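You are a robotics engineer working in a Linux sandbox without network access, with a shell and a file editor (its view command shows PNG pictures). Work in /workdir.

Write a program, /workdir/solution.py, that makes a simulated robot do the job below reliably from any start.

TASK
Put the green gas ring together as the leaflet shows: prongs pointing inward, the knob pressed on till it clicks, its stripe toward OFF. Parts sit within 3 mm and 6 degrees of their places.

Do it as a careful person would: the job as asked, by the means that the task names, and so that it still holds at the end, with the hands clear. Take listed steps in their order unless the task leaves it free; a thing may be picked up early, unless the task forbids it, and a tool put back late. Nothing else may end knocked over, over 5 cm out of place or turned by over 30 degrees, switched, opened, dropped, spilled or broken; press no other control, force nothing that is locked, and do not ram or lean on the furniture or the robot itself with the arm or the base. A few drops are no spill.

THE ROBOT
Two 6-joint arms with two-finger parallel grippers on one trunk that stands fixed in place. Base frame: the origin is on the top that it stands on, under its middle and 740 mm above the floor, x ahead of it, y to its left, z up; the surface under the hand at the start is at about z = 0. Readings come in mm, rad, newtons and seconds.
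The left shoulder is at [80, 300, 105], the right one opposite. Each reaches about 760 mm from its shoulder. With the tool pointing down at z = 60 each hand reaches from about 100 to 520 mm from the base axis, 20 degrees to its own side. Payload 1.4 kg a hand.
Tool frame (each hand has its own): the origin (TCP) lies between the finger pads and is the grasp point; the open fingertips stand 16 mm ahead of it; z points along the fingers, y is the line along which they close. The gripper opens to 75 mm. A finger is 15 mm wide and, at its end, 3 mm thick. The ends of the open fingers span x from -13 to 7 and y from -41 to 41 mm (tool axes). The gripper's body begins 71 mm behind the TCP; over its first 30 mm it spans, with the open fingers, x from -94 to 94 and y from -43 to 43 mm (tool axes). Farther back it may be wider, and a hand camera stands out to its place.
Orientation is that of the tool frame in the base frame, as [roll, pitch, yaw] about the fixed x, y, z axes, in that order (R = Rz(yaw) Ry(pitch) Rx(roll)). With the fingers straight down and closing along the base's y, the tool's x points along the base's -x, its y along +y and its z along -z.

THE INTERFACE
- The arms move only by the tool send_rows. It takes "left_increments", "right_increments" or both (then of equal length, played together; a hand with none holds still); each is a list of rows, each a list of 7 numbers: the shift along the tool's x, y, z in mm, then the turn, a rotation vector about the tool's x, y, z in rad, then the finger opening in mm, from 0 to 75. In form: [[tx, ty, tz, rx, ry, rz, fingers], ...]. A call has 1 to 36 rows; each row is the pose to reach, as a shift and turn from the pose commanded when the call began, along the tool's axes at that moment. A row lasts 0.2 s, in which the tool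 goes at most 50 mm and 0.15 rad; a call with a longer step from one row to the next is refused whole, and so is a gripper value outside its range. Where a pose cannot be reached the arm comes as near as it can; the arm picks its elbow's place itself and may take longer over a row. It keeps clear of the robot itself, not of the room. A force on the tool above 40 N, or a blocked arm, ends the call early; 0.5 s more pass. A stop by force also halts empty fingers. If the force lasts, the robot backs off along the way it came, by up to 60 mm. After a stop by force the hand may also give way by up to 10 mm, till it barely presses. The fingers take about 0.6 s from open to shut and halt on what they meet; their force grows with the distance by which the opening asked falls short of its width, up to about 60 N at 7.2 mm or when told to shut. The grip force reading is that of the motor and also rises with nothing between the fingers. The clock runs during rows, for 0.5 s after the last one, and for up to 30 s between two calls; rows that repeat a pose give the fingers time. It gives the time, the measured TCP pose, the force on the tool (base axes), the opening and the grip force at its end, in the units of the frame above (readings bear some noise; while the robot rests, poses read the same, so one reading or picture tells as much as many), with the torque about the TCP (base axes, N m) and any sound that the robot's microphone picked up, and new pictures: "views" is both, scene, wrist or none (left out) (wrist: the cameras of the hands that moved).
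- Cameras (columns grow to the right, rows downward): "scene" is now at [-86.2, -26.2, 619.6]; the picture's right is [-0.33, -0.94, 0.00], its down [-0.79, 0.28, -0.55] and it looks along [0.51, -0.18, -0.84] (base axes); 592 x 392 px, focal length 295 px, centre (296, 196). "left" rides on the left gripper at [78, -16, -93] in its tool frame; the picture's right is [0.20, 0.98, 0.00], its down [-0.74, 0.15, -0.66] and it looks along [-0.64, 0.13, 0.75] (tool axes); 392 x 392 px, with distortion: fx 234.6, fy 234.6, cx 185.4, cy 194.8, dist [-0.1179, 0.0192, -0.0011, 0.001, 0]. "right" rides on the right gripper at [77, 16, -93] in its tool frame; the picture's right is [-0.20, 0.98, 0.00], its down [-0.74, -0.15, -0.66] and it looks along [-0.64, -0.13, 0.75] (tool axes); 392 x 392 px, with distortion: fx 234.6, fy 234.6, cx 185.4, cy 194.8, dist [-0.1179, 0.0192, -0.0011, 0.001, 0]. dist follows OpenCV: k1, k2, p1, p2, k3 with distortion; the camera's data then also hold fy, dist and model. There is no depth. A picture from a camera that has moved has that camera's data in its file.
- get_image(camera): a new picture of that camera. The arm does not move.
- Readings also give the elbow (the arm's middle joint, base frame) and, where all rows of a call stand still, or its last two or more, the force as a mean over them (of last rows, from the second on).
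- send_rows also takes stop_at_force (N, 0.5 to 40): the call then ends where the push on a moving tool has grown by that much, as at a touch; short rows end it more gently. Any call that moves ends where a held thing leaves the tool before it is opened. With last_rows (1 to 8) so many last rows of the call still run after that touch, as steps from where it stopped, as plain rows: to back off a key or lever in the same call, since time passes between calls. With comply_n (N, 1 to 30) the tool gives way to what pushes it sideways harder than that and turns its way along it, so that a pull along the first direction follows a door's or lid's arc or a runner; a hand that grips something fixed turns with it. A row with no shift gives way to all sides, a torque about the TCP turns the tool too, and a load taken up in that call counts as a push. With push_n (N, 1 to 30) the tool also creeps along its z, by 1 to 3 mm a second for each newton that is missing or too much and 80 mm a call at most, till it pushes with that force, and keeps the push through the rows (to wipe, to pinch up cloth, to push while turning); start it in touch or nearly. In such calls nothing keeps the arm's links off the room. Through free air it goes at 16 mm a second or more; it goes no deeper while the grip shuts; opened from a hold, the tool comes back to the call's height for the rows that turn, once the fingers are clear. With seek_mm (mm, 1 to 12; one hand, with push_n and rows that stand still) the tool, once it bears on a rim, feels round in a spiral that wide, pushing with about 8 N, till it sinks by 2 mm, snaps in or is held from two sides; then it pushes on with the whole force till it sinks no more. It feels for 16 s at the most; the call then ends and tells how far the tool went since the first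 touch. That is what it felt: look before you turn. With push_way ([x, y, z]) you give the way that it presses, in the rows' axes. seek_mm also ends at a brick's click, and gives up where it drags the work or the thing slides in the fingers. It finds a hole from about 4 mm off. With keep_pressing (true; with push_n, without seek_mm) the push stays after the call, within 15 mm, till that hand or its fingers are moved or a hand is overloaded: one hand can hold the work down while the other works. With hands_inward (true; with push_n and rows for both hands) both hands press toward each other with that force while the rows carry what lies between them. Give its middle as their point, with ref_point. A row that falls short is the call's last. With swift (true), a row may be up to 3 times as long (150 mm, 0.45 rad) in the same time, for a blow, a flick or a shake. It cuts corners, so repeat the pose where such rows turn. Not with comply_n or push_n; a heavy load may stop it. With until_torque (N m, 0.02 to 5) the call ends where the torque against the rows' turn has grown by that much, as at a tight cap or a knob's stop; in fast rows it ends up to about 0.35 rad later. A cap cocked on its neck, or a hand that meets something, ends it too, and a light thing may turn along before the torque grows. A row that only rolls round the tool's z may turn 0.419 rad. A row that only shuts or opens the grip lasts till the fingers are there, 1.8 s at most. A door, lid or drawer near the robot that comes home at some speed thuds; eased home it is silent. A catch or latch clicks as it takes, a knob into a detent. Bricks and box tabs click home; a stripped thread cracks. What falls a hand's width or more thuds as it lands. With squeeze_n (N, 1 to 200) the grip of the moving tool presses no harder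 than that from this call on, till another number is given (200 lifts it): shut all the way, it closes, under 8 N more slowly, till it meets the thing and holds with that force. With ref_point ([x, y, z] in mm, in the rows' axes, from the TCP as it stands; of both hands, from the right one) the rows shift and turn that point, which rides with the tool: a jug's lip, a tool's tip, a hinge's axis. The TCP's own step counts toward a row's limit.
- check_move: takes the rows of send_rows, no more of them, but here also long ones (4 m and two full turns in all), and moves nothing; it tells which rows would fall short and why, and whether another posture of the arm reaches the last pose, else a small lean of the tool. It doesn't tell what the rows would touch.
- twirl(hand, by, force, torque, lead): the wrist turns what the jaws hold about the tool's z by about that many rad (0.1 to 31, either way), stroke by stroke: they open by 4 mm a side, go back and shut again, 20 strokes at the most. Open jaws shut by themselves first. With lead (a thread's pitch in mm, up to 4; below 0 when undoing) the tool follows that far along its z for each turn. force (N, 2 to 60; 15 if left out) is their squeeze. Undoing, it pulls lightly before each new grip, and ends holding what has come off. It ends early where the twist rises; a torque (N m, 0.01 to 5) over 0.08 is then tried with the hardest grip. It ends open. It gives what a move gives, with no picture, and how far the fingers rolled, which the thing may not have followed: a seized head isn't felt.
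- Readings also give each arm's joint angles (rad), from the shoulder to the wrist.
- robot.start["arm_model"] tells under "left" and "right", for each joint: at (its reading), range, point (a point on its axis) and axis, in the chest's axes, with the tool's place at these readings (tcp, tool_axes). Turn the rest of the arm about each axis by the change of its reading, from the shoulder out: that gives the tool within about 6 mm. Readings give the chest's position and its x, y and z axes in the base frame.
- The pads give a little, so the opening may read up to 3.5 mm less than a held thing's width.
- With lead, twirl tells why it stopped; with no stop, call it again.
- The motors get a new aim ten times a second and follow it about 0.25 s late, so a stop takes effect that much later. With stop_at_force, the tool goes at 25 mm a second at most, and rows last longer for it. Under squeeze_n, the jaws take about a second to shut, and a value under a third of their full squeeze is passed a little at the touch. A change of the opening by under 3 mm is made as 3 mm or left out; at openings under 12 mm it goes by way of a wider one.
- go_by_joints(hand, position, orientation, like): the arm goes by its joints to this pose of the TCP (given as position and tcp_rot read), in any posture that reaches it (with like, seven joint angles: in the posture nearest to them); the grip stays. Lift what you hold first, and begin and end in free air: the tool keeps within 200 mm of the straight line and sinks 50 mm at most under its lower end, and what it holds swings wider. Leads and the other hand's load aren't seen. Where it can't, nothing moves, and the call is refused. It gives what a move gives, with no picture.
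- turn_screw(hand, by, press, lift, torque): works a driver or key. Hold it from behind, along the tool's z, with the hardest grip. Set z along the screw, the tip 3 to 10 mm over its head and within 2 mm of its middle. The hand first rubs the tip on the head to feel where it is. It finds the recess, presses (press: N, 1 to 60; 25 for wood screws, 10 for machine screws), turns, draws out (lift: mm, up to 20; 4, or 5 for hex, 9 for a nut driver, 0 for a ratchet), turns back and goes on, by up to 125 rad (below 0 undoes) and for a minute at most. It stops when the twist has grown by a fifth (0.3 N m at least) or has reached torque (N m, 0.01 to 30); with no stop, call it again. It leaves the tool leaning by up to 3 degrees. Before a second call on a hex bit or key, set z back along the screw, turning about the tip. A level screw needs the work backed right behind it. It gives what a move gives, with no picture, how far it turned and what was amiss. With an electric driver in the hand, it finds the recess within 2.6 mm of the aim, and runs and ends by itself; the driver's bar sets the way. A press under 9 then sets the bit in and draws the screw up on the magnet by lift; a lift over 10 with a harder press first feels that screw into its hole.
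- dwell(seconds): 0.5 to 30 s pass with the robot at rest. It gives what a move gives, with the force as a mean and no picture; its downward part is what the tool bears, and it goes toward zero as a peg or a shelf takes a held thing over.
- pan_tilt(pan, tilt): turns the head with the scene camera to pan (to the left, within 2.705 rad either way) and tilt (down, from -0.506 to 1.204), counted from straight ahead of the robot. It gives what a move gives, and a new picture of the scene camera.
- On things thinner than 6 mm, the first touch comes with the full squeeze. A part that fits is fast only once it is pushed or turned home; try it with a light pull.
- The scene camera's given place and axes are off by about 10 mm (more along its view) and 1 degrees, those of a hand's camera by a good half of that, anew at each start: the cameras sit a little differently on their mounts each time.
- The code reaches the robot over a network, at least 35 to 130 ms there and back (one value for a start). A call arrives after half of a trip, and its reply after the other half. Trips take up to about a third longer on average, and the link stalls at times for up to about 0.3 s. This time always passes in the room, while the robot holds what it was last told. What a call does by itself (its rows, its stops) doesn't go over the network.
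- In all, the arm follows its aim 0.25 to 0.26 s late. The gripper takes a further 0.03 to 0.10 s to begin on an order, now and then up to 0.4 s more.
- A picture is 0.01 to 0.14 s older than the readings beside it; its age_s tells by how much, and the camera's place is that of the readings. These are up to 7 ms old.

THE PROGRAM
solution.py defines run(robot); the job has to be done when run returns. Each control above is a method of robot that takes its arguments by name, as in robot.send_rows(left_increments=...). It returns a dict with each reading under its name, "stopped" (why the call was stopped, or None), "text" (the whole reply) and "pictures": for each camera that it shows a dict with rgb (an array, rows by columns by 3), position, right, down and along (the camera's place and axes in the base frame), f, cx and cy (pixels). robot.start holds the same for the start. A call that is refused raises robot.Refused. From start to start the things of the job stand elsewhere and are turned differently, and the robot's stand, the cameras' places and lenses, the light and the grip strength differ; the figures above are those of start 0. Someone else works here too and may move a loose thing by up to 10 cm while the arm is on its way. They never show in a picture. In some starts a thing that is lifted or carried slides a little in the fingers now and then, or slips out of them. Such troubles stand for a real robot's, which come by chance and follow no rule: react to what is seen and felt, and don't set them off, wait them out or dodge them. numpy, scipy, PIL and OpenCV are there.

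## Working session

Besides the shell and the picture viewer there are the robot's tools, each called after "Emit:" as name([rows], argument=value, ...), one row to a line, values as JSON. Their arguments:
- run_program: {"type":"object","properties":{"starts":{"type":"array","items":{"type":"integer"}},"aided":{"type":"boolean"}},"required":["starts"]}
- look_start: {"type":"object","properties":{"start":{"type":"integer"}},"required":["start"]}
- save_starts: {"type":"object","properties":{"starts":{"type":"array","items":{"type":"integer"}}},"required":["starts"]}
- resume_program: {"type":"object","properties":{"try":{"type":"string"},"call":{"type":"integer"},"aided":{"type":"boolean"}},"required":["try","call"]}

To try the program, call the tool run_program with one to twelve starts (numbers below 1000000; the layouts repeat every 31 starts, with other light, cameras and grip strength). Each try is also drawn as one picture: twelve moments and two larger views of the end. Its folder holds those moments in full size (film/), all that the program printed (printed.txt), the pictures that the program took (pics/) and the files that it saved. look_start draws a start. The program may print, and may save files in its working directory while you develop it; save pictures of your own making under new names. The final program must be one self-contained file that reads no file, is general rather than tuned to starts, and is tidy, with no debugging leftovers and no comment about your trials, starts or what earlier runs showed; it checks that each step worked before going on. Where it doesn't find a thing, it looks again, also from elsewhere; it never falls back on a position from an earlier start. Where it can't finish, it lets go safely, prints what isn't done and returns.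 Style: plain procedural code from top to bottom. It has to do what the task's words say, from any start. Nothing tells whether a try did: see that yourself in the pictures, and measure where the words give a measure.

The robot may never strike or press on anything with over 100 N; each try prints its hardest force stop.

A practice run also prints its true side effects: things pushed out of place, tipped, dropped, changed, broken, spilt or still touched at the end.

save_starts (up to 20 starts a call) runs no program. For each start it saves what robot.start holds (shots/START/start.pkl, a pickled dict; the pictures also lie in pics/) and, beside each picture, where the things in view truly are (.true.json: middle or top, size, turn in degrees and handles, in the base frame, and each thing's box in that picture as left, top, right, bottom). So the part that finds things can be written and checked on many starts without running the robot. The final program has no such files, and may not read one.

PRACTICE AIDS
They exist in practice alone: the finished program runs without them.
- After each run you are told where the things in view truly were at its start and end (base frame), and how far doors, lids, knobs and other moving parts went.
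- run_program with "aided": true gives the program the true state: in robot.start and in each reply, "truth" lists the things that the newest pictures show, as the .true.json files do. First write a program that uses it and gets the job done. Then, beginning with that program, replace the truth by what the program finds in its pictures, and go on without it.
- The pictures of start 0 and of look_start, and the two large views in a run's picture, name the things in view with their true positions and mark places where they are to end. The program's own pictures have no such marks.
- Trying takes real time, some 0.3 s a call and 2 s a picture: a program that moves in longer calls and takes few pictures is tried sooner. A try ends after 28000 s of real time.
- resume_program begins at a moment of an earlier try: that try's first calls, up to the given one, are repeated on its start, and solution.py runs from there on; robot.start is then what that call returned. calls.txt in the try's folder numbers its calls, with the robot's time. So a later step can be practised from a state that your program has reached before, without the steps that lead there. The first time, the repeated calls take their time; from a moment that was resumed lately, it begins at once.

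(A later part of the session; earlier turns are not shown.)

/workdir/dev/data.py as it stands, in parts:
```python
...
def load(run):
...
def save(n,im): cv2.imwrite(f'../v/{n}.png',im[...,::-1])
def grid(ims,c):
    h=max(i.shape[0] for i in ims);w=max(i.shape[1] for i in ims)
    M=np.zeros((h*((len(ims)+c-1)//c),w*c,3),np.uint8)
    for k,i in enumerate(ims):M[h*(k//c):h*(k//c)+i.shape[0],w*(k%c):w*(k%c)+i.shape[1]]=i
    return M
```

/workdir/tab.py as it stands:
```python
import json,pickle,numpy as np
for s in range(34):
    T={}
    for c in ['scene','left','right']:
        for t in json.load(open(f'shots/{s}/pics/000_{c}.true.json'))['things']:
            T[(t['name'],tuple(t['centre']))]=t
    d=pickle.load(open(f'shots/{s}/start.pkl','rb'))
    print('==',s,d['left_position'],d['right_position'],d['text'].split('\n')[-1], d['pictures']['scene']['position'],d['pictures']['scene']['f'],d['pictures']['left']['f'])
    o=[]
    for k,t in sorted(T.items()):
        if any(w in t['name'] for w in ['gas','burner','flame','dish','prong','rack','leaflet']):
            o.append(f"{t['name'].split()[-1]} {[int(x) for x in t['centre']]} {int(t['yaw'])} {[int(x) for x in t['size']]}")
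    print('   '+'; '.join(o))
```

```bash
cd /workdir && cat src/a_geo.py src/c_mesh.py src/e_fit.py
```

```text
import cv2
import numpy as np
from scipy.spatial.transform import Rotation

# ---------------------------------------------------------------------------
# Poses: 4 x 4 matrices, mm and rad
# ---------------------------------------------------------------------------

DEG = np.pi / 180
UP = np.array([0.0, 0.0, 1.0])


def rot(vector):
    return cv2.Rodrigues(np.array(vector, float))[0]


def rot_vector(R):
    return Rotation.from_matrix(R[:3, :3]).as_rotvec()


def pose(p=(0, 0, 0), R=np.eye(3)):
    T = np.eye(4)
    T[:3, :3], T[:3, 3] = R, p
    return T


def rx(a):
    return rot([a, 0, 0])


def ry(a):
    return rot([0, a, 0])


def rz(a):
    return rot([0, 0, a])


def inv(T):
    return pose(-T[:3, :3].T @ T[:3, 3], T[:3, :3].T)


def apply(T, points):
    return np.asarray(points, float) @ T[:3, :3].T + T[:3, 3]


def nudge(T, twist):
    """T shifted and turned along its own axes."""
    return T @ pose(twist[:3], rot(twist[3:]))


def twist_to(A, B):
    """The twist for which nudge(A, twist) is B."""
    D = inv(A) @ B
    return np.r_[D[:3, 3], rot_vector(D)]


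def adjoint(T):
    """Turns a twist about T's own frame into one about the frame that T is given in."""
    R = T[:3, :3]
    return np.block([[R, np.cross(T[:3, 3], R.T).T], [np.zeros((3, 3)), R]])


def spread(x, y, z, about_x, about_y, about_z):
    """A covariance from standard deviations in mm and degrees."""
    return np.diag(np.array([x, y, z, about_x * DEG, about_y * DEG, about_z * DEG]) ** 2)


def yaw_of(T):
    return np.arctan2(T[1, 0], T[0, 0])


def lean_of(T):
    return np.arccos(np.clip(T[2, 2], -1, 1))


def wrap(a):
    return (a + np.pi) % (2 * np.pi) - np.pi


def norm(v):
    return np.linalg.norm(v, axis=-1)


def unit(v):
    return v / (norm(v)[..., None] + 1e-12)


# ---------------------------------------------------------------------------
# Shapes: triangles that hide things, and points on the edges that show in pictures
# ---------------------------------------------------------------------------

def loft(loops, tones, weights=None, spacing=2.0):
    """Joins closed loops by faces. Seen from outside, each loop runs to the right and the next lies above it.

    tones: how bright each band of faces looks (0 is like the background); weights: how far each loop's edge is trusted.
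    """
    V = np.array(loops, float)
    W = np.roll(V, -1, axis=1)
    N = unit(np.cross(W[1:] - V[:-1], V[1:] - W[:-1]))
    weights = np.ones(len(V)) if weights is None else weights
    triangles = np.concatenate([np.stack([V[:-1], W[:-1], W[1:]], 2), np.stack([V[:-1], W[1:], V[1:]], 2)])
    edges = []
    for i in range(len(V)):
        below, above = max(i - 1, 0), min(i, len(N) - 1)
        for j in range(V.shape[1]):
            tone = tones[below] if i else 0
            edges.append((V[i, j], W[i, j], N[above, j], N[below, j], tones[above], tone, weights[i]))
            if i < len(N):
                edges.append((V[i, j], V[i + 1, j], N[i, j - 1], N[i, j], tones[i], tones[i],
                              max(weights[i], weights[i + 1])))
    rows = []
    for a, b, left, right, left_tone, right_tone, weight in edges:
        length = norm(b - a)
        if length > 1e-6 and weight > 0:
            count = int(np.ceil(length / spacing))
            rows += [np.r_[a + (b - a) * (k + 0.5) / count, (b - a) / length, left, right, left_tone, right_tone,
                           weight * length / count / spacing] for k in range(count)]
    return {"triangles": triangles.reshape(-1, 3, 3), "edges": np.array(rows).reshape(-1, 15)}


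def moved(shape, T):
    edges = shape["edges"].copy()
    edges[:, :12] = (edges[:, :12].reshape(-1, 3) @ T[:3, :3].T).reshape(-1, 12)
    edges[:, :3] += T[:3, 3]
    return dict(shape, triangles=apply(T, shape["triangles"]), edges=edges)


def joined(shapes, **more):
    return dict({key: np.concatenate([s[key] for s in shapes]) for key in ("triangles", "edges")}, **more)


def level(outline, z):
    return np.c_[outline, np.full(len(outline), z)]


def circle(radius, z, count=48):
    a = np.arange(count) * 2 * np.pi / count
    return level(radius * np.c_[np.cos(a), np.sin(a)], z)


def oblong(x0, x1, half_width, z, corner=0.01, count=1):
    """A level rectangle with rounded corners."""
    points = []
    for k, (x, y) in enumerate([(x1 - corner, half_width - corner), (x0 + corner, half_width - corner),
                                (x0 + corner, corner - half_width), (x1 - corner, corner - half_width)]):
        a = (k + np.linspace(0, 1, count + 1)) * np.pi / 2
        points += list(np.c_[x + corner * np.cos(a), y + corner * np.sin(a)])
    return level(np.array(points), z)


def turned(profile, count=48):
    """A round shape from (radius, z, weight of this edge, tone of the face that follows)."""
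    return loft([circle(r, z, count) for r, z, _, _ in profile], [p[3] for p in profile], [p[2] for p in profile])


# ---------------------------------------------------------------------------
# Fitting a shape to a picture
# ---------------------------------------------------------------------------

def project(picture, X):
    """Pixels of points given in the camera's frame."""
    z = np.maximum(X[..., 2], 1.0)
    x, y = X[..., 0] / z, X[..., 1] / z
    if "dist" in picture:
        k1, k2, p1, p2, _ = picture["dist"]
        r2 = np.minimum(x * x + y * y, 2.5)
        k = 1 + k1 * r2 + k2 * r2 * r2
        x, y = x * k + 2 * p1 * x * y + p2 * (r2 + 2 * x * x), y * k + p1 * (r2 + 2 * y * y) + 2 * p2 * x * y
    return np.stack([picture["f"] * x + picture["cx"], picture.get("fy", picture["f"]) * y + picture["cy"]], -1)


def sample(image, uv):
    return cv2.remap(image, uv.astype(np.float32), None, cv2.INTER_LINEAR, borderMode=cv2.BORDER_REPLICATE)


def hidden(X, triangles):
    """Which points lie behind a triangle; both in the camera's frame."""
    a, b, c = triangles.astype(np.float32).transpose(1, 0, 2)
    n = unit(np.cross(b - a, c - a))
    depth = (n * a).sum(1)
    a, b, c, n, depth = (v[depth < 0] for v in (a, b, c, n, depth))
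    X = X.astype(np.float32)
    behind = X @ n.T < depth - 0.25
    for p, q in ((a, b), (b, c), (c, a)):
        behind &= X @ np.cross(p, q).T <= 0
    return behind.any(1)


def visible_edges(shot, shape, T, blockers=()):
    """The edge points of a shape at T (camera frame) that show, with their contrast's sign (0: either)."""
    E = shape["edges"]
    X = apply(T, E[:, :3])
    ray = unit(X) @ T[:3, :3]
    left, right = -(E[:, 6:9] * ray).sum(1), -(E[:, 9:12] * ray).sum(1)
    sharp = (E[:, 6:9] * E[:, 9:12]).sum(1) < 0.85
    outline = (left > 0) != (right > 0)
    crease = (left > 0) & (right > 0) & (sharp | (E[:, 12] != E[:, 13]))
    sign = np.where(outline & (E[:, 12] == E[:, 13]), np.sign(left) * E[:, 12], E[:, 12] - E[:, 13])
    if shape.get("plain"):
        crease &= sign != 0
    uv = project(shot, X)
    height, width = shot["rgb"].shape[:2]
    keep = (outline | crease) & (X[:, 2] > 30) & (uv > 3).all(1) & (uv < [width - 4, height - 4]).all(1)
    keep &= norm(X[:, :2]) < 1.5 * X[:, 2]
    index = np.flatnonzero(keep)
    index = index[shot["free"][uv[index, 1].round().astype(int), uv[index, 0].round().astype(int)]]
    index = index[~hidden(X[index], np.concatenate([apply(T, shape["triangles"]), *blockers]))]
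    scale = norm(np.cross(E[index, 3:6], ray[index])) * shot["f"] / norm(X[index])
    return {"index": index, "points": E[index, :3], "along": E[index, 3:6], "sign": np.sign(sign[index]),
            "weight": E[index, 14] * np.minimum(scale, 1.5)}


def edge_geometry(shot, edges, T):
    """Pixels of the edge points, the unit vectors to their left, and how the pixels move with a twist of T."""
    X = apply(T, edges["points"])
    uv = project(shot, X)
    by_shift = np.stack([(project(shot, X + 0.01 * T[:3, k]) - uv) / 0.01 for k in range(3)], -1)
    by_turn = np.cross(edges["points"][:, None, :], by_shift)
    along = unit((by_shift @ edges["along"][:, :, None])[..., 0])
    return uv, np.c_[along[:, 1], -along[:, 0]], np.concatenate([by_shift, by_turn], -1)


def brightness(shot, shape, blur):
    key = (shape["mix"], blur)
    if key not in shot:
        grey = shot["rgb"].astype(np.float32) @ np.float32(shape["mix"])
        shot[key] = cv2.GaussianBlur(grey, (0, 0), blur)
    return shot[key]


def match_edges(shot, shape, edges, T, reach):
    """For each edge point: how far to its left the picture's edge lies, how clear that is, and the Jacobian."""
    uv, normal, J = edge_geometry(shot, edges, T)
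    steps = np.arange(-reach - 1.25, reach + 1.3, 0.5)
    across = uv[:, None] + steps[:, None] * normal[:, None]
    aside = 0.8 * normal[:, None, ::-1] * [1, -1]
    grey = brightness(shot, shape, 0.6)
    profile = sum(sample(grey, across + k * aside) for k in (-1, 0, 1)) / 3
    slope = (profile[:, 3:] - profile[:, :-3]) / 1.5
    steps = (steps[3:] + steps[:-3]) / 2
    slope = np.where(edges["sign"][:, None] == 0, np.abs(slope), slope * edges["sign"][:, None])
    before, middle, after = slope[:, :-2], slope[:, 1:-1], slope[:, 2:]
    peak = (middle >= before) & (middle > after) & (middle > 0)
    clear = np.where(peak, middle ** 2 / (middle ** 2 + 16), 0)
    merit = clear * np.abs(middle) ** 0.25 * np.exp(-0.5 * (steps[1:-1] / (0.7 * reach)) ** 2)
    best = np.arange(len(uv)), merit.argmax(1)
    fine = 0.25 * (after[best] - before[best]) / np.maximum(2 * middle[best] - before[best] - after[best], 1e-6)
    return steps[1:-1][best[1]] + np.clip(fine, -0.25, 0.25), clear[best], (normal[:, :, None] * J).sum(1)


def refine(shot, shape, edges, T, guess, prior, reaches):
    """Gauss-Newton on the edges. Gives the pose, the picture's information on it, and the share of edges found."""
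    for reach in reaches:
        offset, clear, J = match_edges(shot, shape, edges, T, reach)
        known, step = twist_to(T, guess), np.zeros(6)
        for _ in range(4):
            miss = offset - J @ step
            agree = clear / (1 + (miss / (0.4 * reach)) ** 2) ** 2
            weighted = J.T * (agree * edges["weight"])
            information = weighted @ J
            step = np.linalg.solve(information + prior, weighted @ offset + prior @ known)
        T = nudge(T, step)
    found = clear * np.exp(-0.5 * (miss / 0.7) ** 2)
    return T, information, found @ edges["weight"] / edges["weight"].sum()


def likely_twists(shot, shape, edges, T, covariance, count):
    """Tries many poses round T on a blurred picture and gives the best unlike ones."""
    rng = np.random.default_rng(0)
    uv, normal, J = edge_geometry(shot, edges, T)
    some = rng.choice(len(uv), 240, p=edges["weight"] / edges["weight"].sum())
    uv, normal, J, sign = uv[some], normal[some], J[some], edges["sign"][some]
    root = np.linalg.cholesky(covariance)
    _, sizes, modes = np.linalg.svd((normal[:, :, None] * J).sum(1) @ root / np.sqrt(len(uv)), full_matrices=False)
    root = root @ modes.T
    to_pixels = (J @ root).reshape(-1, 6).T.astype(np.float32)

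    def score(draws, blur):
        grey = brightness(shot, shape, blur)
        slopes = np.dstack([cv2.Sobel(grey, -1, 1, 0), cv2.Sobel(grey, -1, 0, 1)]) / 8
        slopes /= norm(slopes)[..., None] + 2.5
        slopes *= shot["free"][..., None]
        met = sample(slopes, uv.astype(np.float32) + (draws.astype(np.float32) @ to_pixels).reshape(len(draws), -1, 2))
        met = met[..., 0] * normal[:, 0].astype(np.float32) + met[..., 1] * normal[:, 1].astype(np.float32)
        return np.where(sign == 0, met * met, met * np.abs(met) * sign).mean(1) - 0.002 * (draws ** 2).sum(1)

    draws = rng.normal(size=(int(np.clip(np.prod(1 + 1.5 * sizes), 200, 12000)), 6)) * 1.2 * (sizes > 0.4)
    draws[0] = 0
    for blur, keep, jitter in ((1.8, 60, 1.2), (1.4, 30, 0.7), (1.0, 30, 0.4)):
        draws = draws[np.argsort(-score(draws, blur))[:keep]]
        trials = draws[:, None] + rng.normal(size=(len(draws), 24, 6)) * np.minimum(jitter / sizes, 0.4)
        trials[:, 0] = draws
        draws = trials[np.arange(len(draws)), score(trials.reshape(-1, 6), blur).reshape(-1, 24).argmax(1)]
    chosen = []
    for draw in draws[np.argsort(-score(draws, 1.0))]:
        if all(norm((draw - other) * sizes) > 1.2 for other in chosen):
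            chosen.append(draw)
    return [root @ draw for draw in chosen[:count]]


def locate(shot, shape, guess, covariance, blockers=(), tries=5):
    """Finds a shape near a guessed pose (camera frame). None if too little of it would show."""
    edges = visible_edges(shot, shape, guess, blockers)
    if edges["weight"].sum() < 8:
        return None
    prior, best = np.linalg.inv(covariance), None
    for twist in likely_twists(shot, shape, edges, guess, covariance, tries):
        T = nudge(guess, twist)
        for reaches in ((3, 2), (2, 1.5, 1.5)):
            edges = visible_edges(shot, shape, T, blockers)
            if edges["weight"].sum() < 8:
                break
            T, information, share = refine(shot, shape, edges, T, guess, prior, reaches)
        else:
            off = twist_to(guess, T)
            merit = share - 0.003 * off @ prior @ off
            if best is None or merit > best["merit"]:
                best = {"pose": T, "information": information, "share": share, "merit": merit,
                        "amount": edges["weight"].sum()}
    return best
```

```bash
cd /workdir && cat dev/xl.py dev/data.py dev/v0.py dev/st1.py dev/mont.py
```

```text
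import numpy as np, cv2, pickle, time
from scipy.spatial.transform import Rotation as Rot
np.set_printoptions(precision=2, suppress=True, linewidth=200)
def rotv(v): return Rot.from_rotvec(np.asarray(v,float)).as_matrix()
def logr(R): return Rot.from_matrix(R).as_rotvec()
def Rz(a): return rotv([0,0,a])
def Ry(a): return rotv([0,a,0])
def Rx(a): return rotv([a,0,0])
DOWN=np.diag([-1.,1,-1])
def T_(R,p):
    T=np.eye(4);T[:3,:3]=R;T[:3,3]=p;return T
def meas(r,h): return T_(Rot.from_euler('xyz',r[h+'_tcp_rot']).as_matrix(),r[h+'_position'])
LOG=[]
S={'cmd':{}, 'grip':{'left':75,'right':75}}
def rec(tag,r,**k):
    S['r']=r
    LOG.append(dict(tag=tag,r={a:b for a,b in r.items()},cmd={a:b.copy() for a,b in S['cmd'].items()},**k))
    return r
def show(tag,h):
    r=S['r'];M=meas(r,h);C=S['cmd'].get(h,M)
    print(tag,h,'t',r['time_s'],'p',M[:3,3],'dp',M[:3,3]-C[:3,3],'dr',np.degrees(logr(M[:3,:3]@C[:3,:3].T)),'q',r[h+'_joint angles'],'F',r[h+'_contact_force'],'w',r[h+'_gripper_width'],r['stopped'])
def jgo(robot,h,T,tag='j'):
    try:
        r=robot.go_by_joints(hand=h,position=[float(x) for x in T[:3,3]],orientation=[float(x) for x in Rot.from_matrix(T[:3,:3]).as_euler('xyz')])
    except robot.Refused as e:
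        print('refused',tag,e);return None
    S['cmd'][h]=T.copy();rec(tag,r);show(tag,h);return r
def line(robot,h,T,g=None,step=30,hold=1,tag='l',**k):
    C=S['cmd'][h]
    if g is not None:S['grip'][h]=g
    D=np.linalg.inv(C)@T;w=logr(D[:3,:3])
    n=int(max(1,np.ceil(np.linalg.norm(D[:3,3])/step),np.ceil(np.linalg.norm(w)/.12)))
    rows=[[*map(float,D[:3,3]*i/n),*map(float,w*i/n),float(S['grip'][h])] for i in list(range(1,n+1))+[n]*hold]
    r=robot.send_rows(**{h+'_increments':rows},**k)
    S['cmd'][h]=T.copy();rec(tag,r);show(tag,h);return r
def pic(robot,c,tag='pic'):
    r=robot.get_image(camera=c);LOG.append(dict(tag=tag,r=dict(r),last=dict(S.get('r',{}))));return r
def dump(): pickle.dump(LOG,open('log.pkl','wb'))
SIDE={'left':1,'right':-1}
QLO=np.array([-2.583,-1.535,0.035,-1.535,0.035,-2.059]);QHI=np.array([3.019,2.059,3.054,1.535,3.106,2.059])
L1,L2,BEND,L3,L4,CRANK=264.,252.24,0.2402,74.,166.2,44.
def fk(h,q):
    s=SIDE[h]
    A=Rz(-s*q[0]);p=np.array([60,300*s,105.])+A@[20,0,0]
    p=p+A@Ry(q[1])@[0,0,L1]
    p=p+A@Ry(q[1]+q[2]-BEND)@[0,0,L2]
    R=A@Ry(q[1]+q[2]+q[3])
    p=p+R@[0,0,L3]
    R=R@Rx(-s*(q[4]-np.pi/2))@Rz(-s*q[5])
    return T_(R,p+R@[CRANK,0,L4])
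def ik(h,T):
    s=SIDE[h];R=T[:3,:3]
    W=T[:3,3]-R@[CRANK,0,L4]-[60,300*s,105.]
    az=np.arctan2(W[1],W[0]);M=Rz(-az)@R
    b=-np.arcsin(np.clip(M[1,2],-1,1));pitch=np.arctan2(M[0,2],M[2,2])%(2*np.pi)
    roll=np.arctan2(M[1,0],M[1,1])
    r=np.hypot(W[0],W[1])-20-L3*np.sin(pitch);z=W[2]-L3*np.cos(pitch)
    c=(r*r+z*z-L1*L1-L2*L2)/(2*L1*L2)
    if abs(c)>1:return None
    e=np.arccos(c);q2=np.arctan2(r,z)-np.arctan2(L2*np.sin(e),L1+L2*c);q3=e+BEND
    return np.array([-s*az,q2,q3,pitch-q2-q3,np.pi/2-s*b,-s*roll])
def margin(h,T):
    q=ik(h,T)
    return -9 if q is None else min((q-QLO).min(),(QHI-q).min())
def joints(r,h): return np.delete(np.array(r[h+'_joint angles']),2)
def cam_in_tool(h):
    s=SIDE[h]
    Rc=np.array([[.2*s,.98,0],[-.74,.15*s,-.66],[-.64,.13*s,.75]]).T
    U,_,V=np.linalg.svd(Rc)
    return T_(U@V,[78,-16*s,-93])
def lookpose(h,tgt,az,el,dist,spin=0,up=0.):
    a=Rz(az)@Ry(el)@[1,0,0]
    Rc=Rz(az)@Ry(el)@np.array([[0,1,0],[0,0,1],[1,0,0.]]).T@Rz(spin)@Rx(-up)
    return T_(Rc,np.array(tgt)-a*dist)@np.linalg.inv(cam_in_tool(h))
def show(tag,h): pass
def follow(robot,h,Ts,hold=1,tag='f',g=None,**k):
    if g is not None:S['grip'][h]=g
    Ts=list(Ts)+[Ts[-1]]*hold
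    for i in range(0,len(Ts),36):
        Ci=np.linalg.inv(S['cmd'][h]);rows=[]
        for T in Ts[i:i+36]:
            D=Ci@T;rows.append([*map(float,D[:3,3]),*map(float,logr(D[:3,:3])),float(S['grip'][h])])
        r=robot.send_rows(**{h+'_increments':rows},**k)
        S['cmd'][h]=Ts[i:i+36][-1].copy();rec(tag,r,h=h)
        if r['stopped']:print('stopped',tag,r['stopped']);break
    return r
def jline(robot,h,T,step=35,**k):
    q0=ik(h,S['cmd'][h]);q1=ik(h,T)
    for n in range(1,200):
        Ts=[fk(h,q0+(q1-q0)*i/n) for i in range(n+1)]
        if all(np.linalg.norm(a[:3,3]-b[:3,3])<step and np.linalg.norm(logr(a[:3,:3].T@b[:3,:3]))<.14 for a,b in zip(Ts,Ts[1:])):break
    return follow(robot,h,Ts[1:],**k)
def minz(h,A,B):
    q0=ik(h,A);q1=ik(h,B)
    return min(fk(h,q0+(q1-q0)*t)[2,3] for t in np.linspace(0,1,10))
def truth(name):
    for l in LOG[::-1]:
        t=l['r'].get('truth')
        if t:
            t=t['things'] if isinstance(t,dict) else t
            o=[x for x in t if name in x['name']]
            if o:return o
def chk(robot,h,Ts):
    Ci=np.linalg.inv(S['cmd'][h]);rows=[]
    for T in Ts:
        D=Ci@T;rows.append([*map(float,D[:3,3]),*map(float,logr(D[:3,:3])),float(S['grip'][h])])
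    return robot.check_move(**{h+'_increments':rows})['text']
def jpath(h,A,B,step=35):
    q0=ik(h,A);q1=ik(h,B)
    for n in range(1,200):
        Ts=[fk(h,q0+(q1-q0)*i/n) for i in range(n+1)]
        if all(np.linalg.norm(a[:3,3]-b[:3,3])<step and np.linalg.norm(logr(a[:3,:3].T@b[:3,:3]))<.14 for a,b in zip(Ts,Ts[1:])):break
    return Ts[1:]
from xl import *
import glob
def load(run):
    L=pickle.load(open(f'../runs/{run}/log.pkl','rb'));out=[]
    tr={}
    for l in L:
        t=l['r'].get('truth')
        if t:
            for x in (t['things'] if isinstance(t,dict) else t): tr.setdefault(x['name'],x)
    for l in L:
        if 'last' in l:
            for h,p in l['r']['pictures'].items():
                T=T_(np.c_[p['right'],p['down'],p['along']],p['position'])
                U,_,V=np.linalg.svd(T[:3,:3]);T[:3,:3]=U@V
                out.append(dict(h=h,p=p,T=T,r=l['last'],run=run,truth=tr,tag=l['tag']))
    return out
def proj(p,X):
    x=X[...,0]/X[...,2];y=X[...,1]/X[...,2]
    if 'dist' in p:
        k1,k2,p1,p2,_=p['dist'];r=np.minimum(x*x+y*y,3);k=1+k1*r+k2*r*r
        x,y=x*k+2*p1*x*y+p2*(r+2*x*x),y*k+p1*(r+2*y*y)+2*p2*x*y
    return np.stack([p['f']*x+p['cx'],p['f']*y+p['cy']],-1)
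def ap(T,X): return X@T[:3,:3].T+T[:3,3]
def ortho(p,Tco,x0,x1,y0,y1,z,s):
    X,Y=np.meshgrid(np.arange(x0,x1,1/s),np.arange(y1,y0,-1/s))
    uv=proj(p,ap(Tco,np.stack([X,Y,X*0+z],-1))).astype(np.float32)
    return cv2.remap(p['rgb'],uv[...,0],uv[...,1],cv2.INTER_CUBIC)
def save(n,im): cv2.imwrite(f'../v/{n}.png',im[...,::-1])
def grid(ims,c):
    h=max(i.shape[0] for i in ims);w=max(i.shape[1] for i in ims)
    M=np.zeros((h*((len(ims)+c-1)//c),w*c,3),np.uint8)
    for k,i in enumerate(ims):M[h*(k//c):h*(k//c)+i.shape[0],w*(k%c):w*(k%c)+i.shape[1]]=i
    return M
import pickle,time,glob
for f in ('a_geo','c_mesh','e_fit'): exec(open(f'/workdir/src/{f}.py').read())
from data import load,save,grid,ortho
np.set_printoptions(precision=2, suppress=True, linewidth=200)
def draw(shot,items,sc=3,box=None):
    im=cv2.resize(shot['rgb'],None,fx=sc,fy=sc,interpolation=cv2.INTER_CUBIC)
    for it in items:
        shape,T=it[:2]
        e=visible_edges(shot,shape,T,it[2] if len(it)>2 else ())
        if not len(e['points']):continue
        uv=project(shot,apply(T,e['points']))
        for (u,v),s in zip(uv,e['sign']):
            cv2.circle(im,(int(round((u+.5)*sc-.5)),int(round((v+.5)*sc-.5))),1 if sc>2 else 0,(255,0,0) if s else (0,255,0),-1)
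    if box is not None: im=im[max(0,int(box[1]*sc)):int(box[3]*sc),max(0,int(box[0]*sc)):int(box[2]*sc)]
    return np.ascontiguousarray(im)
def ba(build,P,free,obs,reaches=(3,3,2,2,1.5,1.5),pw=0.05,verbose=True):
    """obs: dicts with shot,T,guess,prior,blockers(optional),group(optional: shared object pose given C cam pose)"""
    P={k:v+(np.random.rand()*.01 if k in free else 0) for k,v in P.items()}
    for reach in reaches:
        M=build(P);dM=[]
        for k in free:
            for e in (1e-4,-1e-4):
                M2=build({**P,k:P[k]+e})
                if M2['edges'].shape==M['edges'].shape:break
            dM.append((M2['edges'][:,:3]-M['edges'][:,:3])/e)
        dM=np.stack(dM,-1);n=len(free)
        Z=[]
        for o in obs:
            e=visible_edges(o['shot'],M,o['T'],o.get('blockers',()))
            if len(e['index'])<10:continue
            off,clear,J=match_edges(o['shot'],M,e,o['T'],reach)
            Jp=(J[:,:3,None]*dM[e['index']]).sum(1)
            Z.append([o,off,clear*e['weight'],J,Jp,np.zeros(6),e['weight'].sum()])
        dp=np.zeros(n)
        for it in range(4):
            H=np.eye(n)*pw;g=np.zeros(n);tmp=[];sh=[]
            for z in Z:
                o,off,c,J,Jp,st,am=z
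                miss=off-J@st-Jp@dp;w=c/(1+(miss/(.4*reach))**2)**2
                A=np.linalg.inv((J.T*w)@J+o['prior']);B=(J.T*w)@Jp;b=(J.T*w)@off+o['prior']@twist_to(o['T'],o['guess'])
                H+=(Jp.T*w)@Jp-B.T@A@B;g+=(Jp.T*w)@off-B.T@A@b;tmp.append((A,B,b))
                o['share']=(c*np.exp(-.5*(miss/.7)**2)).sum()/am;sh.append(o['share'])
                o['info']=(J.T*w)@J
            dp=np.linalg.solve(H,g)
            for z,(A,B,b) in zip(Z,tmp):z[5]=A@(b-B@dp)
        for z in Z:z[0]['T']=nudge(z[0]['T'],z[5])
        for k,d in zip(free,dp):P[k]+=d
        if verbose:print(reach,'share %.3f'%np.mean(sh),'max step %.2f'%abs(dp).max())
    sd=np.sqrt(np.diag(np.linalg.inv(H)))
    print(', '.join(f'{k}={P[k]:.2f}({s:.2f})' for k,s in zip(free,sd)))
    return P
from v0 import *
P0=dict(top=58,sz=72,sr=88,so=14.5,sw=6.6,si=11.5,sj=3.6,co=20,ci=14,cz=74,x0=-146,x1=102,hw=103,cr=14,kx=-118,kr=9,kz=61,pr=3,pz=72)
def stove(p):
    g=lambda k:p[k]
    top=g('top')
    plate=loft([oblong(g('x0'),g('x1'),g('hw'),z,g('cr'),5) for z in (8,top)]+[level(np.zeros((24,2)),top)],[0,0],[0,.5,0],4)
    sock=loft([oblong(-g('so'),g('so'),g('sw'),top,2.5,2),oblong(-g('so'),g('so'),g('sw'),g('sz'),2.5,2),oblong(-g('si'),g('si'),g('sj'),g('sz'),.3,2),oblong(-g('si'),g('si'),g('sj'),top,.3,2)],[0,0,-1],[0,.3,1,0])
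    collar=turned([(g('co'),top,0,0),(g('co'),g('cz'),.3,0),(g('ci'),g('cz'),1,-1),(g('ci'),top,0,0)])
    boss=turned([(g('kr'),top,0,0),(g('kr'),g('kz'),.5,0),(0,g('kz'),0,0)],24)
    pin=turned([(g('pr'),g('kz'),1,-1),(g('pr'),g('pz'),1,-1),(0,g('pz'),0,0)],16)
    return joined([plate,collar,moved(joined([boss,pin]),pose([g('kx'),0,0]))]+[moved(sock,pose(R=rz((45+90*k)*DEG))@pose([g('sr'),0,0])) for k in range(4)],mix=(.1,.3,.6))
def crude_free(p):
    g=p['rgb'].max(2);m=((g<105)).astype(np.uint8);m[:140]=0
    m=cv2.morphologyEx(m,cv2.MORPH_OPEN,np.ones((3,3)))
    return m
def shots(run):
    D=load(run)
    for h in ('left','right'):
        A=np.array([d['p']['rgb'].max(2) for d in D if d['h']==h])
        m=(np.percentile(A,70,axis=0)<112).astype(np.uint8);m[:135]=0;m[335:]=1
        m=cv2.dilate(m,np.ones((9,9)))
        for d in D:
            if d['h']==h:d['shot']=dict(d['p'],free=m==0)
    b=D[0]['truth']['gas ring body']
    for d in D:d['S']=pose([*b['centre'][:2],0],rz((b['yaw']+90)*DEG))@pose([11,0,0])
    return D
if __name__=='__main__':
    D=shots('006_start21');M=stove(P0);print(M['edges'].shape,M['triangles'].shape)
    ims=[]
    for i in (3,7,19,21,29,45):
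        d=D[i];t=time.time();G=inv(d['T'])@d['S']
        r=locate(d['shot'],M,G,spread(9,9,6,2.5,2.5,2.5))
        print(i,time.time()-t,r['share'],twist_to(G,r['pose'])/[1,1,1,DEG,DEG,DEG])
        ims.append(draw(d['shot'],[(M,r['pose'])],3,(40,0,360,220)))
    save('a',grid(ims,2))
import sys
from PIL import Image, ImageDraw
out=sys.argv[1];cols=int(sys.argv[2]);sc=float(sys.argv[3]);fs=sys.argv[4:]
ims=[Image.open(f).convert('RGB') for f in fs]
ims=[i.resize((int(i.width*sc),int(i.height*sc)),Image.LANCZOS) for i in ims]
w=max(i.width for i in ims);h=max(i.height for i in ims)
M=Image.new('RGB',(w*cols,h*((len(ims)+cols-1)//cols)))
for k,i in enumerate(ims):
    ImageDraw.Draw(i).text((3,3),fs[k].split('/')[-1],fill=(255,255,0))
    M.paste(i,(w*(k%cols),h*(k//cols)))
M.save(out)
```

View /workdir/start0/pics/000_scene.png

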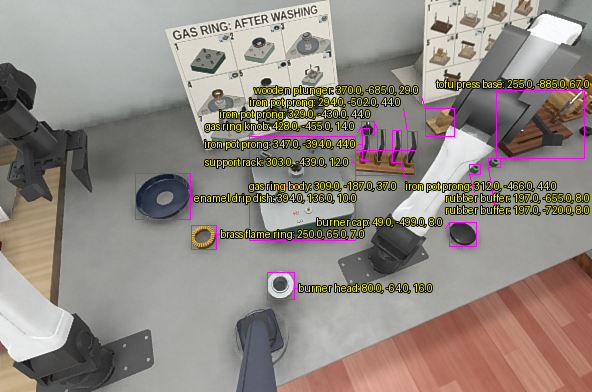

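```bash
cd /workdir && rm dev/st2.pkl; python3 tab.py | head -40; cat dev/e4.py; df -h . | tail -1
```

```text
== 0 [392.0, 295.0, 117.4] [191.7, -630.0, 117.5] head pan, tilt: [-0.34, 0.993] [-86.2 -26.2 619.6] 295.4 234.6
   ring [250, 65, 7] -77 [54, 54, 14]; cap [49, -499, 8] -176 [57, 57, 17]; head [80, -64, 16] 1 [54, 54, 31]; dish [394, 136, 10] -27 [132, 132, 19]; body [309, -187, 37] -96 [206, 270, 74]; knob [428, -455, 14] -112 [34, 34, 27]; prong [294, -502, 44] 154 [62, 6, 68]; prong [312, -466, 44] 154 [62, 6, 68]; prong [329, -430, 44] 154 [62, 6, 68]; prong [347, -394, 44] 154 [62, 6, 68]; rack [303, -439, 12] -116 [155, 68, 24]
== 1 [398.4, 295.0, 117.8] [398.0, -294.4, 121.9] head pan, tilt: [0.857, 0.885] [-103.8   64.9  628.5] 292.1 234.6
   ring [101, 763, 7] -13 [54, 54, 14]; cap [241, 231, 8] -26 [57, 57, 17]; head [77, 610, 16] 156 [54, 54, 31]; dish [315, 819, 10] -108 [132, 132, 19]; body [327, 528, 37] -89 [206, 270, 74]; knob [231, 343, 14] -137 [34, 34, 27]; prong [379, 329, 44] -166 [62, 6, 68]; prong [388, 290, 44] -166 [62, 6, 68]; prong [398, 251, 44] -166 [62, 6, 68]; prong [407, 212, 44] -166 [62, 6, 68]; leaflet [569, -185, 133] -90 [420, 193, 265]; rack [335, -373, 10] -90 [80, 166, 20]; rack [373, 265, 12] -76 [155, 68, 24]
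== 2 [399.1, 294.4, 115.6] [399.2, -295.2, 120.7] head pan, tilt: [0.433, 1.065] [-93.9  30.5 614.2] 271.1 234.6
   cap [247, -141, 8] -156 [57, 57, 17]; head [207, 345, 16] -36 [54, 54, 31]; dish [379, 408, 10] -159 [132, 132, 19]; body [337, 104, 37] -97 [206, 270, 74]; knob [163, -192, 14] -152 [34, 34, 27]; prong [371, -205, 44] -180 [62, 6, 68]; prong [371, -165, 44] -180 [62, 6, 68]; prong [371, -125, 44] -180 [62, 6, 68]; prong [371, -85, 44] -180 [62, 6, 68]; leaflet [569, -585, 133] -90 [420, 193, 265]; leaflet [622, 67, 133] -90 [420, 193, 265]; rack [351, -145, 12] -90 [155, 68, 24]
== 3 [397.8, 295.1, 115.9] [398.4, -294.9, 120.4] head pan, tilt: [0.44, 0.962] [-87.   34.3 622.1] 226.1 234.6
   ring [160, 298, 7] -14 [54, 54, 14]; cap [163, -98, 8] -157 [57, 57, 17]; head [243, 321, 16] 0 [54, 54, 31]; dish [413, 429, 10] -134 [132, 132, 19]; body [331, 110, 37] -96 [206, 270, 74]; knob [450, -138, 14] -106 [34, 34, 27]; prong [309, -92, 44] -155 [62, 6, 68]; prong [325, -128, 44] -155 [62, 6, 68]; prong [342, -165, 44] -155 [62, 6, 68]; prong [359, -201, 44] -155 [62, 6, 68]; leaflet [605, 75, 133] -90 [420, 193, 265]; rack [316, -155, 12] -65 [155, 68, 24]
== 4 [398.3, 294.6, 111.0] [398.6, -294.1, 121.2] head pan, tilt: [0.031, 1.145] [-93.9   2.  608.7] 226.8 234.6
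   ring [387, 352, 7] 82 [54, 54, 14]; cap [3, -123, 8] 2 [57, 57, 17]; head [144, 201, 16] -132 [54, 54, 31]; dish [380, 218, 10] 89 [132, 132, 19]; body [344, 19, 37] -90 [206, 270, 74]; knob [115, -121, 14] 29 [34, 34, 27]; prong [284, -159, 44] -171 [62, 6, 68]; prong [291, -198, 44] -171 [62, 6, 68]; prong [297, -238, 44] -171 [62, 6, 68]; prong [304, -277, 44] -171 [62, 6, 68]; leaflet [606, -30, 133] -90 [420, 193, 265]; rack [274, -221, 12] -81 [155, 68, 24]
== 5 [399.0, 294.2, 115.2] [398.1, -295.2, 120.5] head pan, tilt: [0.894, 1.063] [-114.3   56.9  614.4] 302.3 234.6
   ring [222, 712, 7] 52 [54, 54, 14]; cap [123, 169, 8] -111 [57, 57, 17]; head [113, 646, 16] 26 [54, 54, 31]; dish [427, 685, 10] -173 [132, 132, 19]; body [274, 442, 37] -93 [206, 270, 74]; knob [210, 210, 14] 116 [34, 34, 27]; prong [344, 117, 44] 171 [62, 6, 68]; prong [350, 157, 44] 171 [62, 6, 68]; prong [356, 197, 44] 171 [62, 6, 68]; prong [362, 236, 44] 171 [62, 6, 68]; leaflet [569, -285, 133] -90 [420, 193, 265]; leaflet [607, 368, 133] -93 [420, 193, 265]; rack [334, 180, 12] -99 [155, 68, 24]
== 6 [396.3, 294.5, 115.5] [397.6, -295.1, 121.8] head pan, tilt: [-0.168, 1.005] [-83.7 -13.  618.6] 252.3 234.6
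   ring [201, 199, 7] -5 [54, 54, 14]; cap [343, -326, 8] 168 [57, 57, 17]; head [98, 19, 16] 57 [54, 54, 31]; dish [326, 110, 10] -96 [132, 132, 19]; body [312, -95, 37] -90 [206, 270, 74]; knob [318, -453, 14] 84 [34, 34, 27]; prong [250, -349, 44] 176 [62, 6, 68]; prong [252, -310, 44] 176 [62, 6, 68]; prong [255, -270, 44] 176 [62, 6, 68]; leaflet [613, -56, 133] -92 [420, 193, 265]; rack [231, -328, 12] -94 [155, 68, 24]
== 7 [397.4, 294.7, 115.5] [398.4, -294.7, 120.2] head pan, tilt: [-0.084, 1.141] [-93.9  -5.6 608.8] 227.1 234.6
   ring [42, 167, 7] -89 [54, 54, 14]; cap [251, -317, 8] 88 [57, 57, 17]; head [144, 208, 16] -110 [54, 54, 31]; dish [339, 192, 10] 16 [132, 132, 19]; body [266, -82, 37] -102 [206, 270, 74]; knob [305, -476, 14] 125 [34, 34, 27]; prong [365, -367, 44] 180 [62, 6, 68]; prong [365, -327, 44] 180 [62, 6, 68]; prong [365, -287, 44] 180 [62, 6, 68]; prong [366, -247, 44] 180 [62, 6, 68]; leaflet [579, -93, 133] -94 [420, 193, 265]; rack [345, -307, 12] -90 [155, 68, 24]
== 8 [398.0, 295.4, 115.7] [398.8, -295.4, 120.8] head pan, tilt: [0.264, 1.065] [-89.8  19.  614.2] 239.5 234.6
   ring [208, 470, 7] -153 [54, 54, 14]; cap [77, -93, 8] -13 [57, 57, 17]; head [187, 359, 16] 154 [54, 54, 31]; dish [352, 393, 10] -122 [132, 132, 19]; body [339, 149, 37] -94 [206, 270, 74]; knob [154, -218, 14] -144 [34, 34, 27]; prong [412, -149, 44] 178 [62, 6, 68]; prong [413, -109, 44] 178 [62, 6, 68]; prong [414, -69, 44] 178 [62, 6, 68]; prong [416, -29, 44] 178 [62, 6, 68]; leaflet [600, 184, 133] -91 [420, 193, 265]; rack [394, -88, 12] -92 [155, 68, 24]
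== 9 [398.0, 294.7, 116.0] [397.8, -294.5, 120.1] head pan, tilt: [0.67, 1.073] [-103.5   44.8  613.6] 227.0 234.6
   ring [385, 720, 7] -69 [54, 54, 14]; cap [277, 18, 8] -171 [57, 57, 17]; head [50, 481, 16] -61 [54, 54, 31]; dish [251, 607, 10] -13 [132, 132, 19]; body [311, 394, 37] -94 [206, 270, 74]; knob [177, 118, 14] -62 [34, 34, 27]; prong [344, 244, 44] -171 [62, 6, 68]; prong [350, 204, 44] -171 [62, 6, 68]; prong [356, 165, 44] -171 [62, 6, 68]; prong [363, 125, 44] -171 [62, 6, 68]; leaflet [569, -285, 133] -90 [420, 193, 265]; rack [335, -473, 10] -90 [80, 166, 20]; rack [333, 181, 12] -81 [155, 68, 24]
== 10 [396.9, 294.4, 115.4] [398.9, -294.6, 120.8] head pan, tilt: [0.176, 0.901] [-76.5  14.8 627.1] 234.4 234.6
   ring [204, 321, 7] -16 [54, 54, 14]; cap [418, -58, 8] -101 [57, 57, 17]; head [155, 430, 16] 155 [54, 54, 31]; dish [327, 307, 10] 6 [132, 132, 19]; body [256, 111, 37] -92 [206, 270, 74]; knob [128, -90, 14] -18 [34, 34, 27]; prong [261, -87, 44] -149 [62, 6, 68]; prong [282, -121, 44] -149 [62, 6, 68]; prong [302, -156, 44] -149 [62, 6, 68]; prong [322, -190, 44] -149 [62, 6, 68]; leaflet [581, 121, 133] -91 [420, 193, 265]; rack [275, -149, 12] -59 [155, 68, 24]
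== 11 [397.6, 294.1, 115.2] [399.2, -294.6, 120.3] head pan, tilt: [0.775, 0.911] [-99.9  58.9 626.2] 236.5 234.6
   ring [220, 714, 7] 11 [54, 54, 14]; cap [205, 154, 8] -166 [57, 57, 17]; head [122, 594, 16] -19 [54, 54, 31]; dish [364, 722, 10] 50 [132, 132, 19]; body [344, 440, 37] -85 [206, 270, 74]; knob [220, 48, 14] 11 [34, 34, 27]; prong [333, 198, 44] -141 [62, 6, 68]; prong [358, 167, 44] -141 [62, 6, 68]; prong [383, 136, 44] -141 [62, 6, 68]; prong [409, 105, 44] -141 [62, 6, 68]; leaflet [569, -285, 133] -90 [420, 193, 265]; rack [335, -473, 10] -90 [80, 166, 20]; rack [355, 139, 12] -51 [155, 68, 24]
== 12 [396.7, 294.8, 114.8] [398.2, -294.6, 120.1] head pan, tilt: [-0.145, 1.168] [-96.5  -9.3 607.1] 241.5 234.6
   ring [78, 124, 7] 61 [54, 54, 14]; cap [255, -171, 8] 88 [57, 57, 17]; head [255, 226, 16] -178 [54, 54, 31]; dish [429, 286, 10] 117 [132, 132, 19]; body [285, -4, 37] -92 [206, 270, 74]; knob [162, -214, 14] -37 [34, 34, 27]; prong [364, -171, 44] -168 [62, 6, 68]; prong [372, -210, 44] -168 [62, 6, 68]; prong [381, -249, 44] -168 [62, 6, 68]; prong [389, -288, 44] -168 [62, 6, 68]; leaflet [592, -48, 133] -98 [420, 193, 265]; rack [357, -234, 12] -78 [155, 68, 24]
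== 13 [398.9, 295.0, 116.2] [396.1, -294.2, 122.4] head pan, tilt: [0.431, 1.059] [-93.5  30.6 614.5] 242.7 234.6
   ring [125, 427, 7] 58 [54, 54, 14]; cap [121, -52, 8] 27 [57, 57, 17]; head [242, 337, 16] 88 [54, 54, 31]; dish [382, 331, 10] -106 [132, 132, 19]; body [337, 111, 37] -84 [206, 270, 74]; knob [227, -225, 14] -107 [34, 34, 27]; prong [351, -60, 44] -163 [62, 6, 68]; prong [362, -98, 44] -163 [62, 6, 68]; prong [374, -137, 44] -163 [62, 6, 68]; prong [385, -175, 44] -163 [62, 6, 68]; leaflet [616, 85, 133] -90 [420, 193, 265]; rack [349, -123, 12] -73 [155, 68, 24]
== 14 [397.0, 295.0, 114.6] [399.1, -294.7, 120.0] head pan, tilt: [0.461, 1.072] [-95.3  32.1 613.7] 246.6 234.6
   ring [260, 750, 7] -81 [54, 54, 14]; cap [97, 153, 8] -172 [57, 57, 17]; head [102, 527, 16] -3 [54, 54, 31]; dish [313, 603, 10] 98 [132, 132, 19]; body [310, 397, 37] -91 [206, 270, 74]; knob [202, 245, 14] -174 [34, 34, 27]; prong [399, 243, 44] -167 [62, 6, 68]; prong [408, 204, 44] -167 [62, 6, 68]; prong [417, 165, 44] -167 [62, 6, 68]; prong [426, 126, 44] -167 [62, 6, 68]; leaflet [569, -285, 133] -90 [420, 193, 265]; rack [335, -473, 10] -90 [80, 166, 20]; rack [393, 180, 12] -77 [155, 68, 24]
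== 15 [397.2, 294.5, 114.8] [398.2, -294.6, 119.8] head pan, tilt: [0.827, 0.941] [-104.4   60.6  623.9] 300.3 234.6
   ring [224, 701, 7] 122 [54, 54, 14]; cap [89, 155, 8] -109 [57, 57, 17]; head [118, 585, 16] -137 [54, 54, 31]; dish [389, 679, 10] -4 [132, 132, 19]; body [322, 422, 37] -97 [206, 270, 74]; knob [414, 257, 14] 72 [34, 34, 27]; prong [232, 122, 44] 142 [62, 6, 68]; prong [256, 153, 44] 142 [62, 6, 68]; prong [281, 185, 44] 142 [62, 6, 68]; prong [306, 216, 44] 142 [62, 6, 68]; leaflet [569, -285, 133] -90 [420, 193, 265]; rack [335, -473, 10] -90 [80, 166, 20]; rack [253, 181, 12] -128 [155, 68, 24]
== 16 [398.3, 294.0, 116.3] [398.9, -294.1, 121.0] head pan, tilt: [0.719, 0.873] [-94.8  57.1 629.5] 301.3 234.6
   ring [193, 548, 7] 85 [54, 54, 14]; cap [414, 28, 8] 79 [57, 57, 17]; head [110, 582, 16] 89 [54, 54, 31]; dish [325, 693, 10] 103 [132, 132, 19]; body [300, 387, 37] -89 [206, 270, 74]; knob [519, 211, 14] -7 [34, 34, 27]; prong [226, 94, 44] 158 [62, 6, 68]; prong [241, 131, 44] 158 [62, 6, 68]; prong [256, 168, 44] 158 [62, 6, 68]; prong [271, 205, 44] 158 [62, 6, 68]; leaflet [569, -285, 133] -90 [420, 193, 265]; rack [335, -473, 10] -90 [80, 166, 20]
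== 17 [300.3, 295.7, 145.0] [398.7, -294.9, 120.6] head pan, tilt: [-0.115, 1.007] [-83.2  -8.9 618.5] 302.4 234.6
   ring [184, -27, 7] -124 [54, 54, 14]; cap [395, -484, 8] -123 [57, 57, 17]; head [263, 40, 16] -61 [54, 54, 31]; dish [138, 113, 10] -142 [132, 132, 19]; body [361, -138, 37] -42 [206, 270, 74]; knob [379, -379, 14] -64 [34, 34, 27]; prong [534, -208, 44] -116 [62, 6, 68]; prong [570, -225, 44] -116 [62, 6, 68]; prong [606, -243, 44] -116 [62, 6, 68]; prong [642, -261, 44] -116 [62, 6, 68]; leaflet [548, 49, 133] -42 [420, 193, 265]; rack [579, -252, 12] -26 [155, 68, 24]
== 18 [398.7, 294.3, 116.0] [398.1, -294.6, 121.1] head pan, tilt: [0.756, 1.012] [-103.9   52.8  618.2] 287.4 234.6
   ring [203, 580, 7] -70 [54, 54, 14]; cap [132, 173, 8] -15 [57, 57, 17]; head [68, 636, 16] 51 [54, 54, 31]; dish [329, 737, 10] -56 [132, 132, 19]; body [260, 393, 37] -86 [206, 270, 74]; knob [440, 153, 14] 100 [34, 34, 27]; prong [341, 95, 44] 173 [62, 6, 68]; prong [347, 135, 44] 173 [62, 6, 68]; prong [352, 175, 44] 173 [62, 6, 68]; prong [357, 214, 44] 173 [62, 6, 68]; leaflet [569, -285, 133] -90 [420, 193, 265]; leaflet [579, 382, 133] -89 [420, 193, 265]; rack [329, 157, 12] -97 [155, 68, 24]
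== 19 [397.1, 295.3, 115.2] [397.4, -294.6, 120.5] head pan, tilt: [0.829, 0.757] [-96.8  69.  639.9] 236.0 234.6
   ring [83, 656, 7] 61 [54, 54, 14]; cap [395, 46, 8] 86 [57, 57, 17]; head [122, 451, 16] 139 [54, 54, 31]; dish [308, 676, 10] 151 [132, 132, 19]; body [312, 405, 37] -90 [206, 270, 74]; knob [180, 242, 14] 165 [34, 34, 27]; prong [275, 134, 44] 158 [62, 6, 68]; prong [290, 171, 44] 158 [62, 6, 68]; prong [305, 208, 44] 158 [62, 6, 68]; prong [320, 245, 44] 158 [62, 6, 68]; leaflet [569, -285, 133] -90 [420, 193, 265]; leaflet [606, 307, 133] -88 [420, 193, 265]; rack [279, 197, 12] -112 [155, 68, 24]
def run(robot):
    rec('start',robot.start)
    rng=np.random.default_rng(int(abs(robot.start['left_position'][2])*1000))
    b=truth('gas ring body')[0];c=np.array(b['centre'])
    homes={}
    for h in SIDE:
        homes[h]=T_(Ry(-.3)@DOWN,[330,330*SIDE[h],190])
        jgo(robot,h,homes[h])
    def views(h,tgt,n,dmin,dmax,zmin,tag,tilt=.25,jit=15):
        k=0
        for it in range(20000):
            t=np.array(tgt,float)+[*rng.uniform(-jit,jit,2),0]
            R=rotv([*rng.normal(0,tilt,2),0])@Rz(rng.uniform(-3.1,3.1))@DOWN
            d=rng.uniform(dmin,dmax)
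            T=T_(R,t-R@np.array([-d*.25,0,d]))
            if margin(h,T)<.04 or T[2,3]<zmin or R[2,2]>-.8 or T[0,3]>c[0]+80:continue
            cam=(T@cam_in_tool(h))[:3,3]
            if cam[2]<125 or np.hypot(cam[0]+10,cam[1])<110 or np.hypot(*(T[:2,3]+[10,0]))<110:continue
            U=T.copy();U[2,3]=max(U[2,3],125);C=S['cmd'][h].copy();C[2,3]=max(C[2,3],125)
            if margin(h,U)<0 or margin(h,C)<0 or minz(h,C,U)<110:continue
            jline(robot,h,C,hold=0);jline(robot,h,U,hold=0);jline(robot,h,T);pic(robot,h,tag);k+=1
            if k==n:break
    def fingers(h):
        for g in (75,60,45,30,15,0,75):
            follow(robot,h,[S['cmd'][h]]*3,g=g);pic(robot,h,'fingers')
    def hyst(h):
        q0=ik(h,S['cmd'][h])
        for a in list(np.arange(0,1.6,.1))+list(np.arange(1.6,-1.6,-.2))+list(np.arange(-1.6,1.7,.4)):
            follow(robot,h,[fk(h,q0+np.radians(a)*np.array([.6,1,-1,1,1,1]))],hold=0,tag='hyst')
        for k in range(3):follow(robot,h,[S['cmd'][h]]*10,tag='hyst')
    h='left'
    views(h,[c[0]-20,c[1],55],8,50,120,108,'stove',.15,30)
    fingers(h)
    for n in ('dish','head','flame'):
        t=truth(n)[0];views(h,t['centre'],9,*((50,120,60) if n=='dish' else (30,80,50)),n)
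    fingers(h)
    C=S['cmd'][h].copy();C[2,3]=max(C[2,3],125);jline(robot,h,C);jline(robot,h,homes[h]);hyst(h)
    h='right'
    views(h,[c[0]-20,c[1],55],8,50,120,108,'stove',.15,30)
    fingers(h)
    for n in ('cap','knob'):
        t=truth(n)[0];views(h,t['centre'],10,30,80,50,n)
    views(h,np.mean([t['centre'] for t in truth('rack') if 'support' in t['name']],0)+[20,0,40],14,50,110,110,'rack',.3)
    jline(robot,h,homes[h]);hyst(h)
    dump()
/dev/vda        252G  1.8G   80G   3% /Exception ignored on flushing sys.stdout:
BrokenPipeError: [Errno 32] Broken pipe
```

```bash
cd /workdir/dev && cat pv.py && export OMP_NUM_THREADS=1 OPENBLAS_NUM_THREADS=1 && python3 - <<'E'
from v0 import *
D=load('007_start21')
for tag in ('dish','head','flame'):
    ims=[d['p']['rgb'][:300] for d in D if d['tag']==tag][:8]
    save('p_'+tag,grid(ims,4))
ims=[d['p']['rgb'][:300] for tag in ('dish','head','flame') for d in [x for x in D if x['tag']==tag][:4]]
save('a',grid(ims,4))
E
```

```text
from v0 import *
import sys
names={'dish':'enamel drip dish','head':'burner head','flame':'brass flame ring','cap':'burner cap','knob':'gas ring knob','rack':'support rack'}
ims=[]
for tag,hw,n in (('head',50,8),('flame',50,4),('cap',50,4),('knob',35,8),('dish',90,4)):
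    D=[d for r in ('007_start21','007_start12') for d in load(r) if d['tag']==tag]
    out=[]
    for d in D:
        X=apply(inv(d['T']),d['truth'][names[tag]]['centre']);uv=project(d['p'],X);s=hw*234/norm(X)
        if uv[1]>210 or uv[1]<s*.6:continue
        M=np.array([[s/135,0,uv[0]-s],[0,s/135,uv[1]-s]])
        im=cv2.warpAffine(d['p']['rgb'],M,(270,270),flags=cv2.INTER_CUBIC|cv2.WARP_INVERSE_MAP)
        if tag in('knob','cap'):im=(255*(im/255)**.6).astype(np.uint8)
        ray=d['T'][:3,:3]@unit(X);out.append((ray[2],im))
    out.sort(key=lambda x:x[0]);ims+=[out[int(i)][1] for i in np.linspace(0,len(out)-1,n)]
save('a',grid(ims,7))
```

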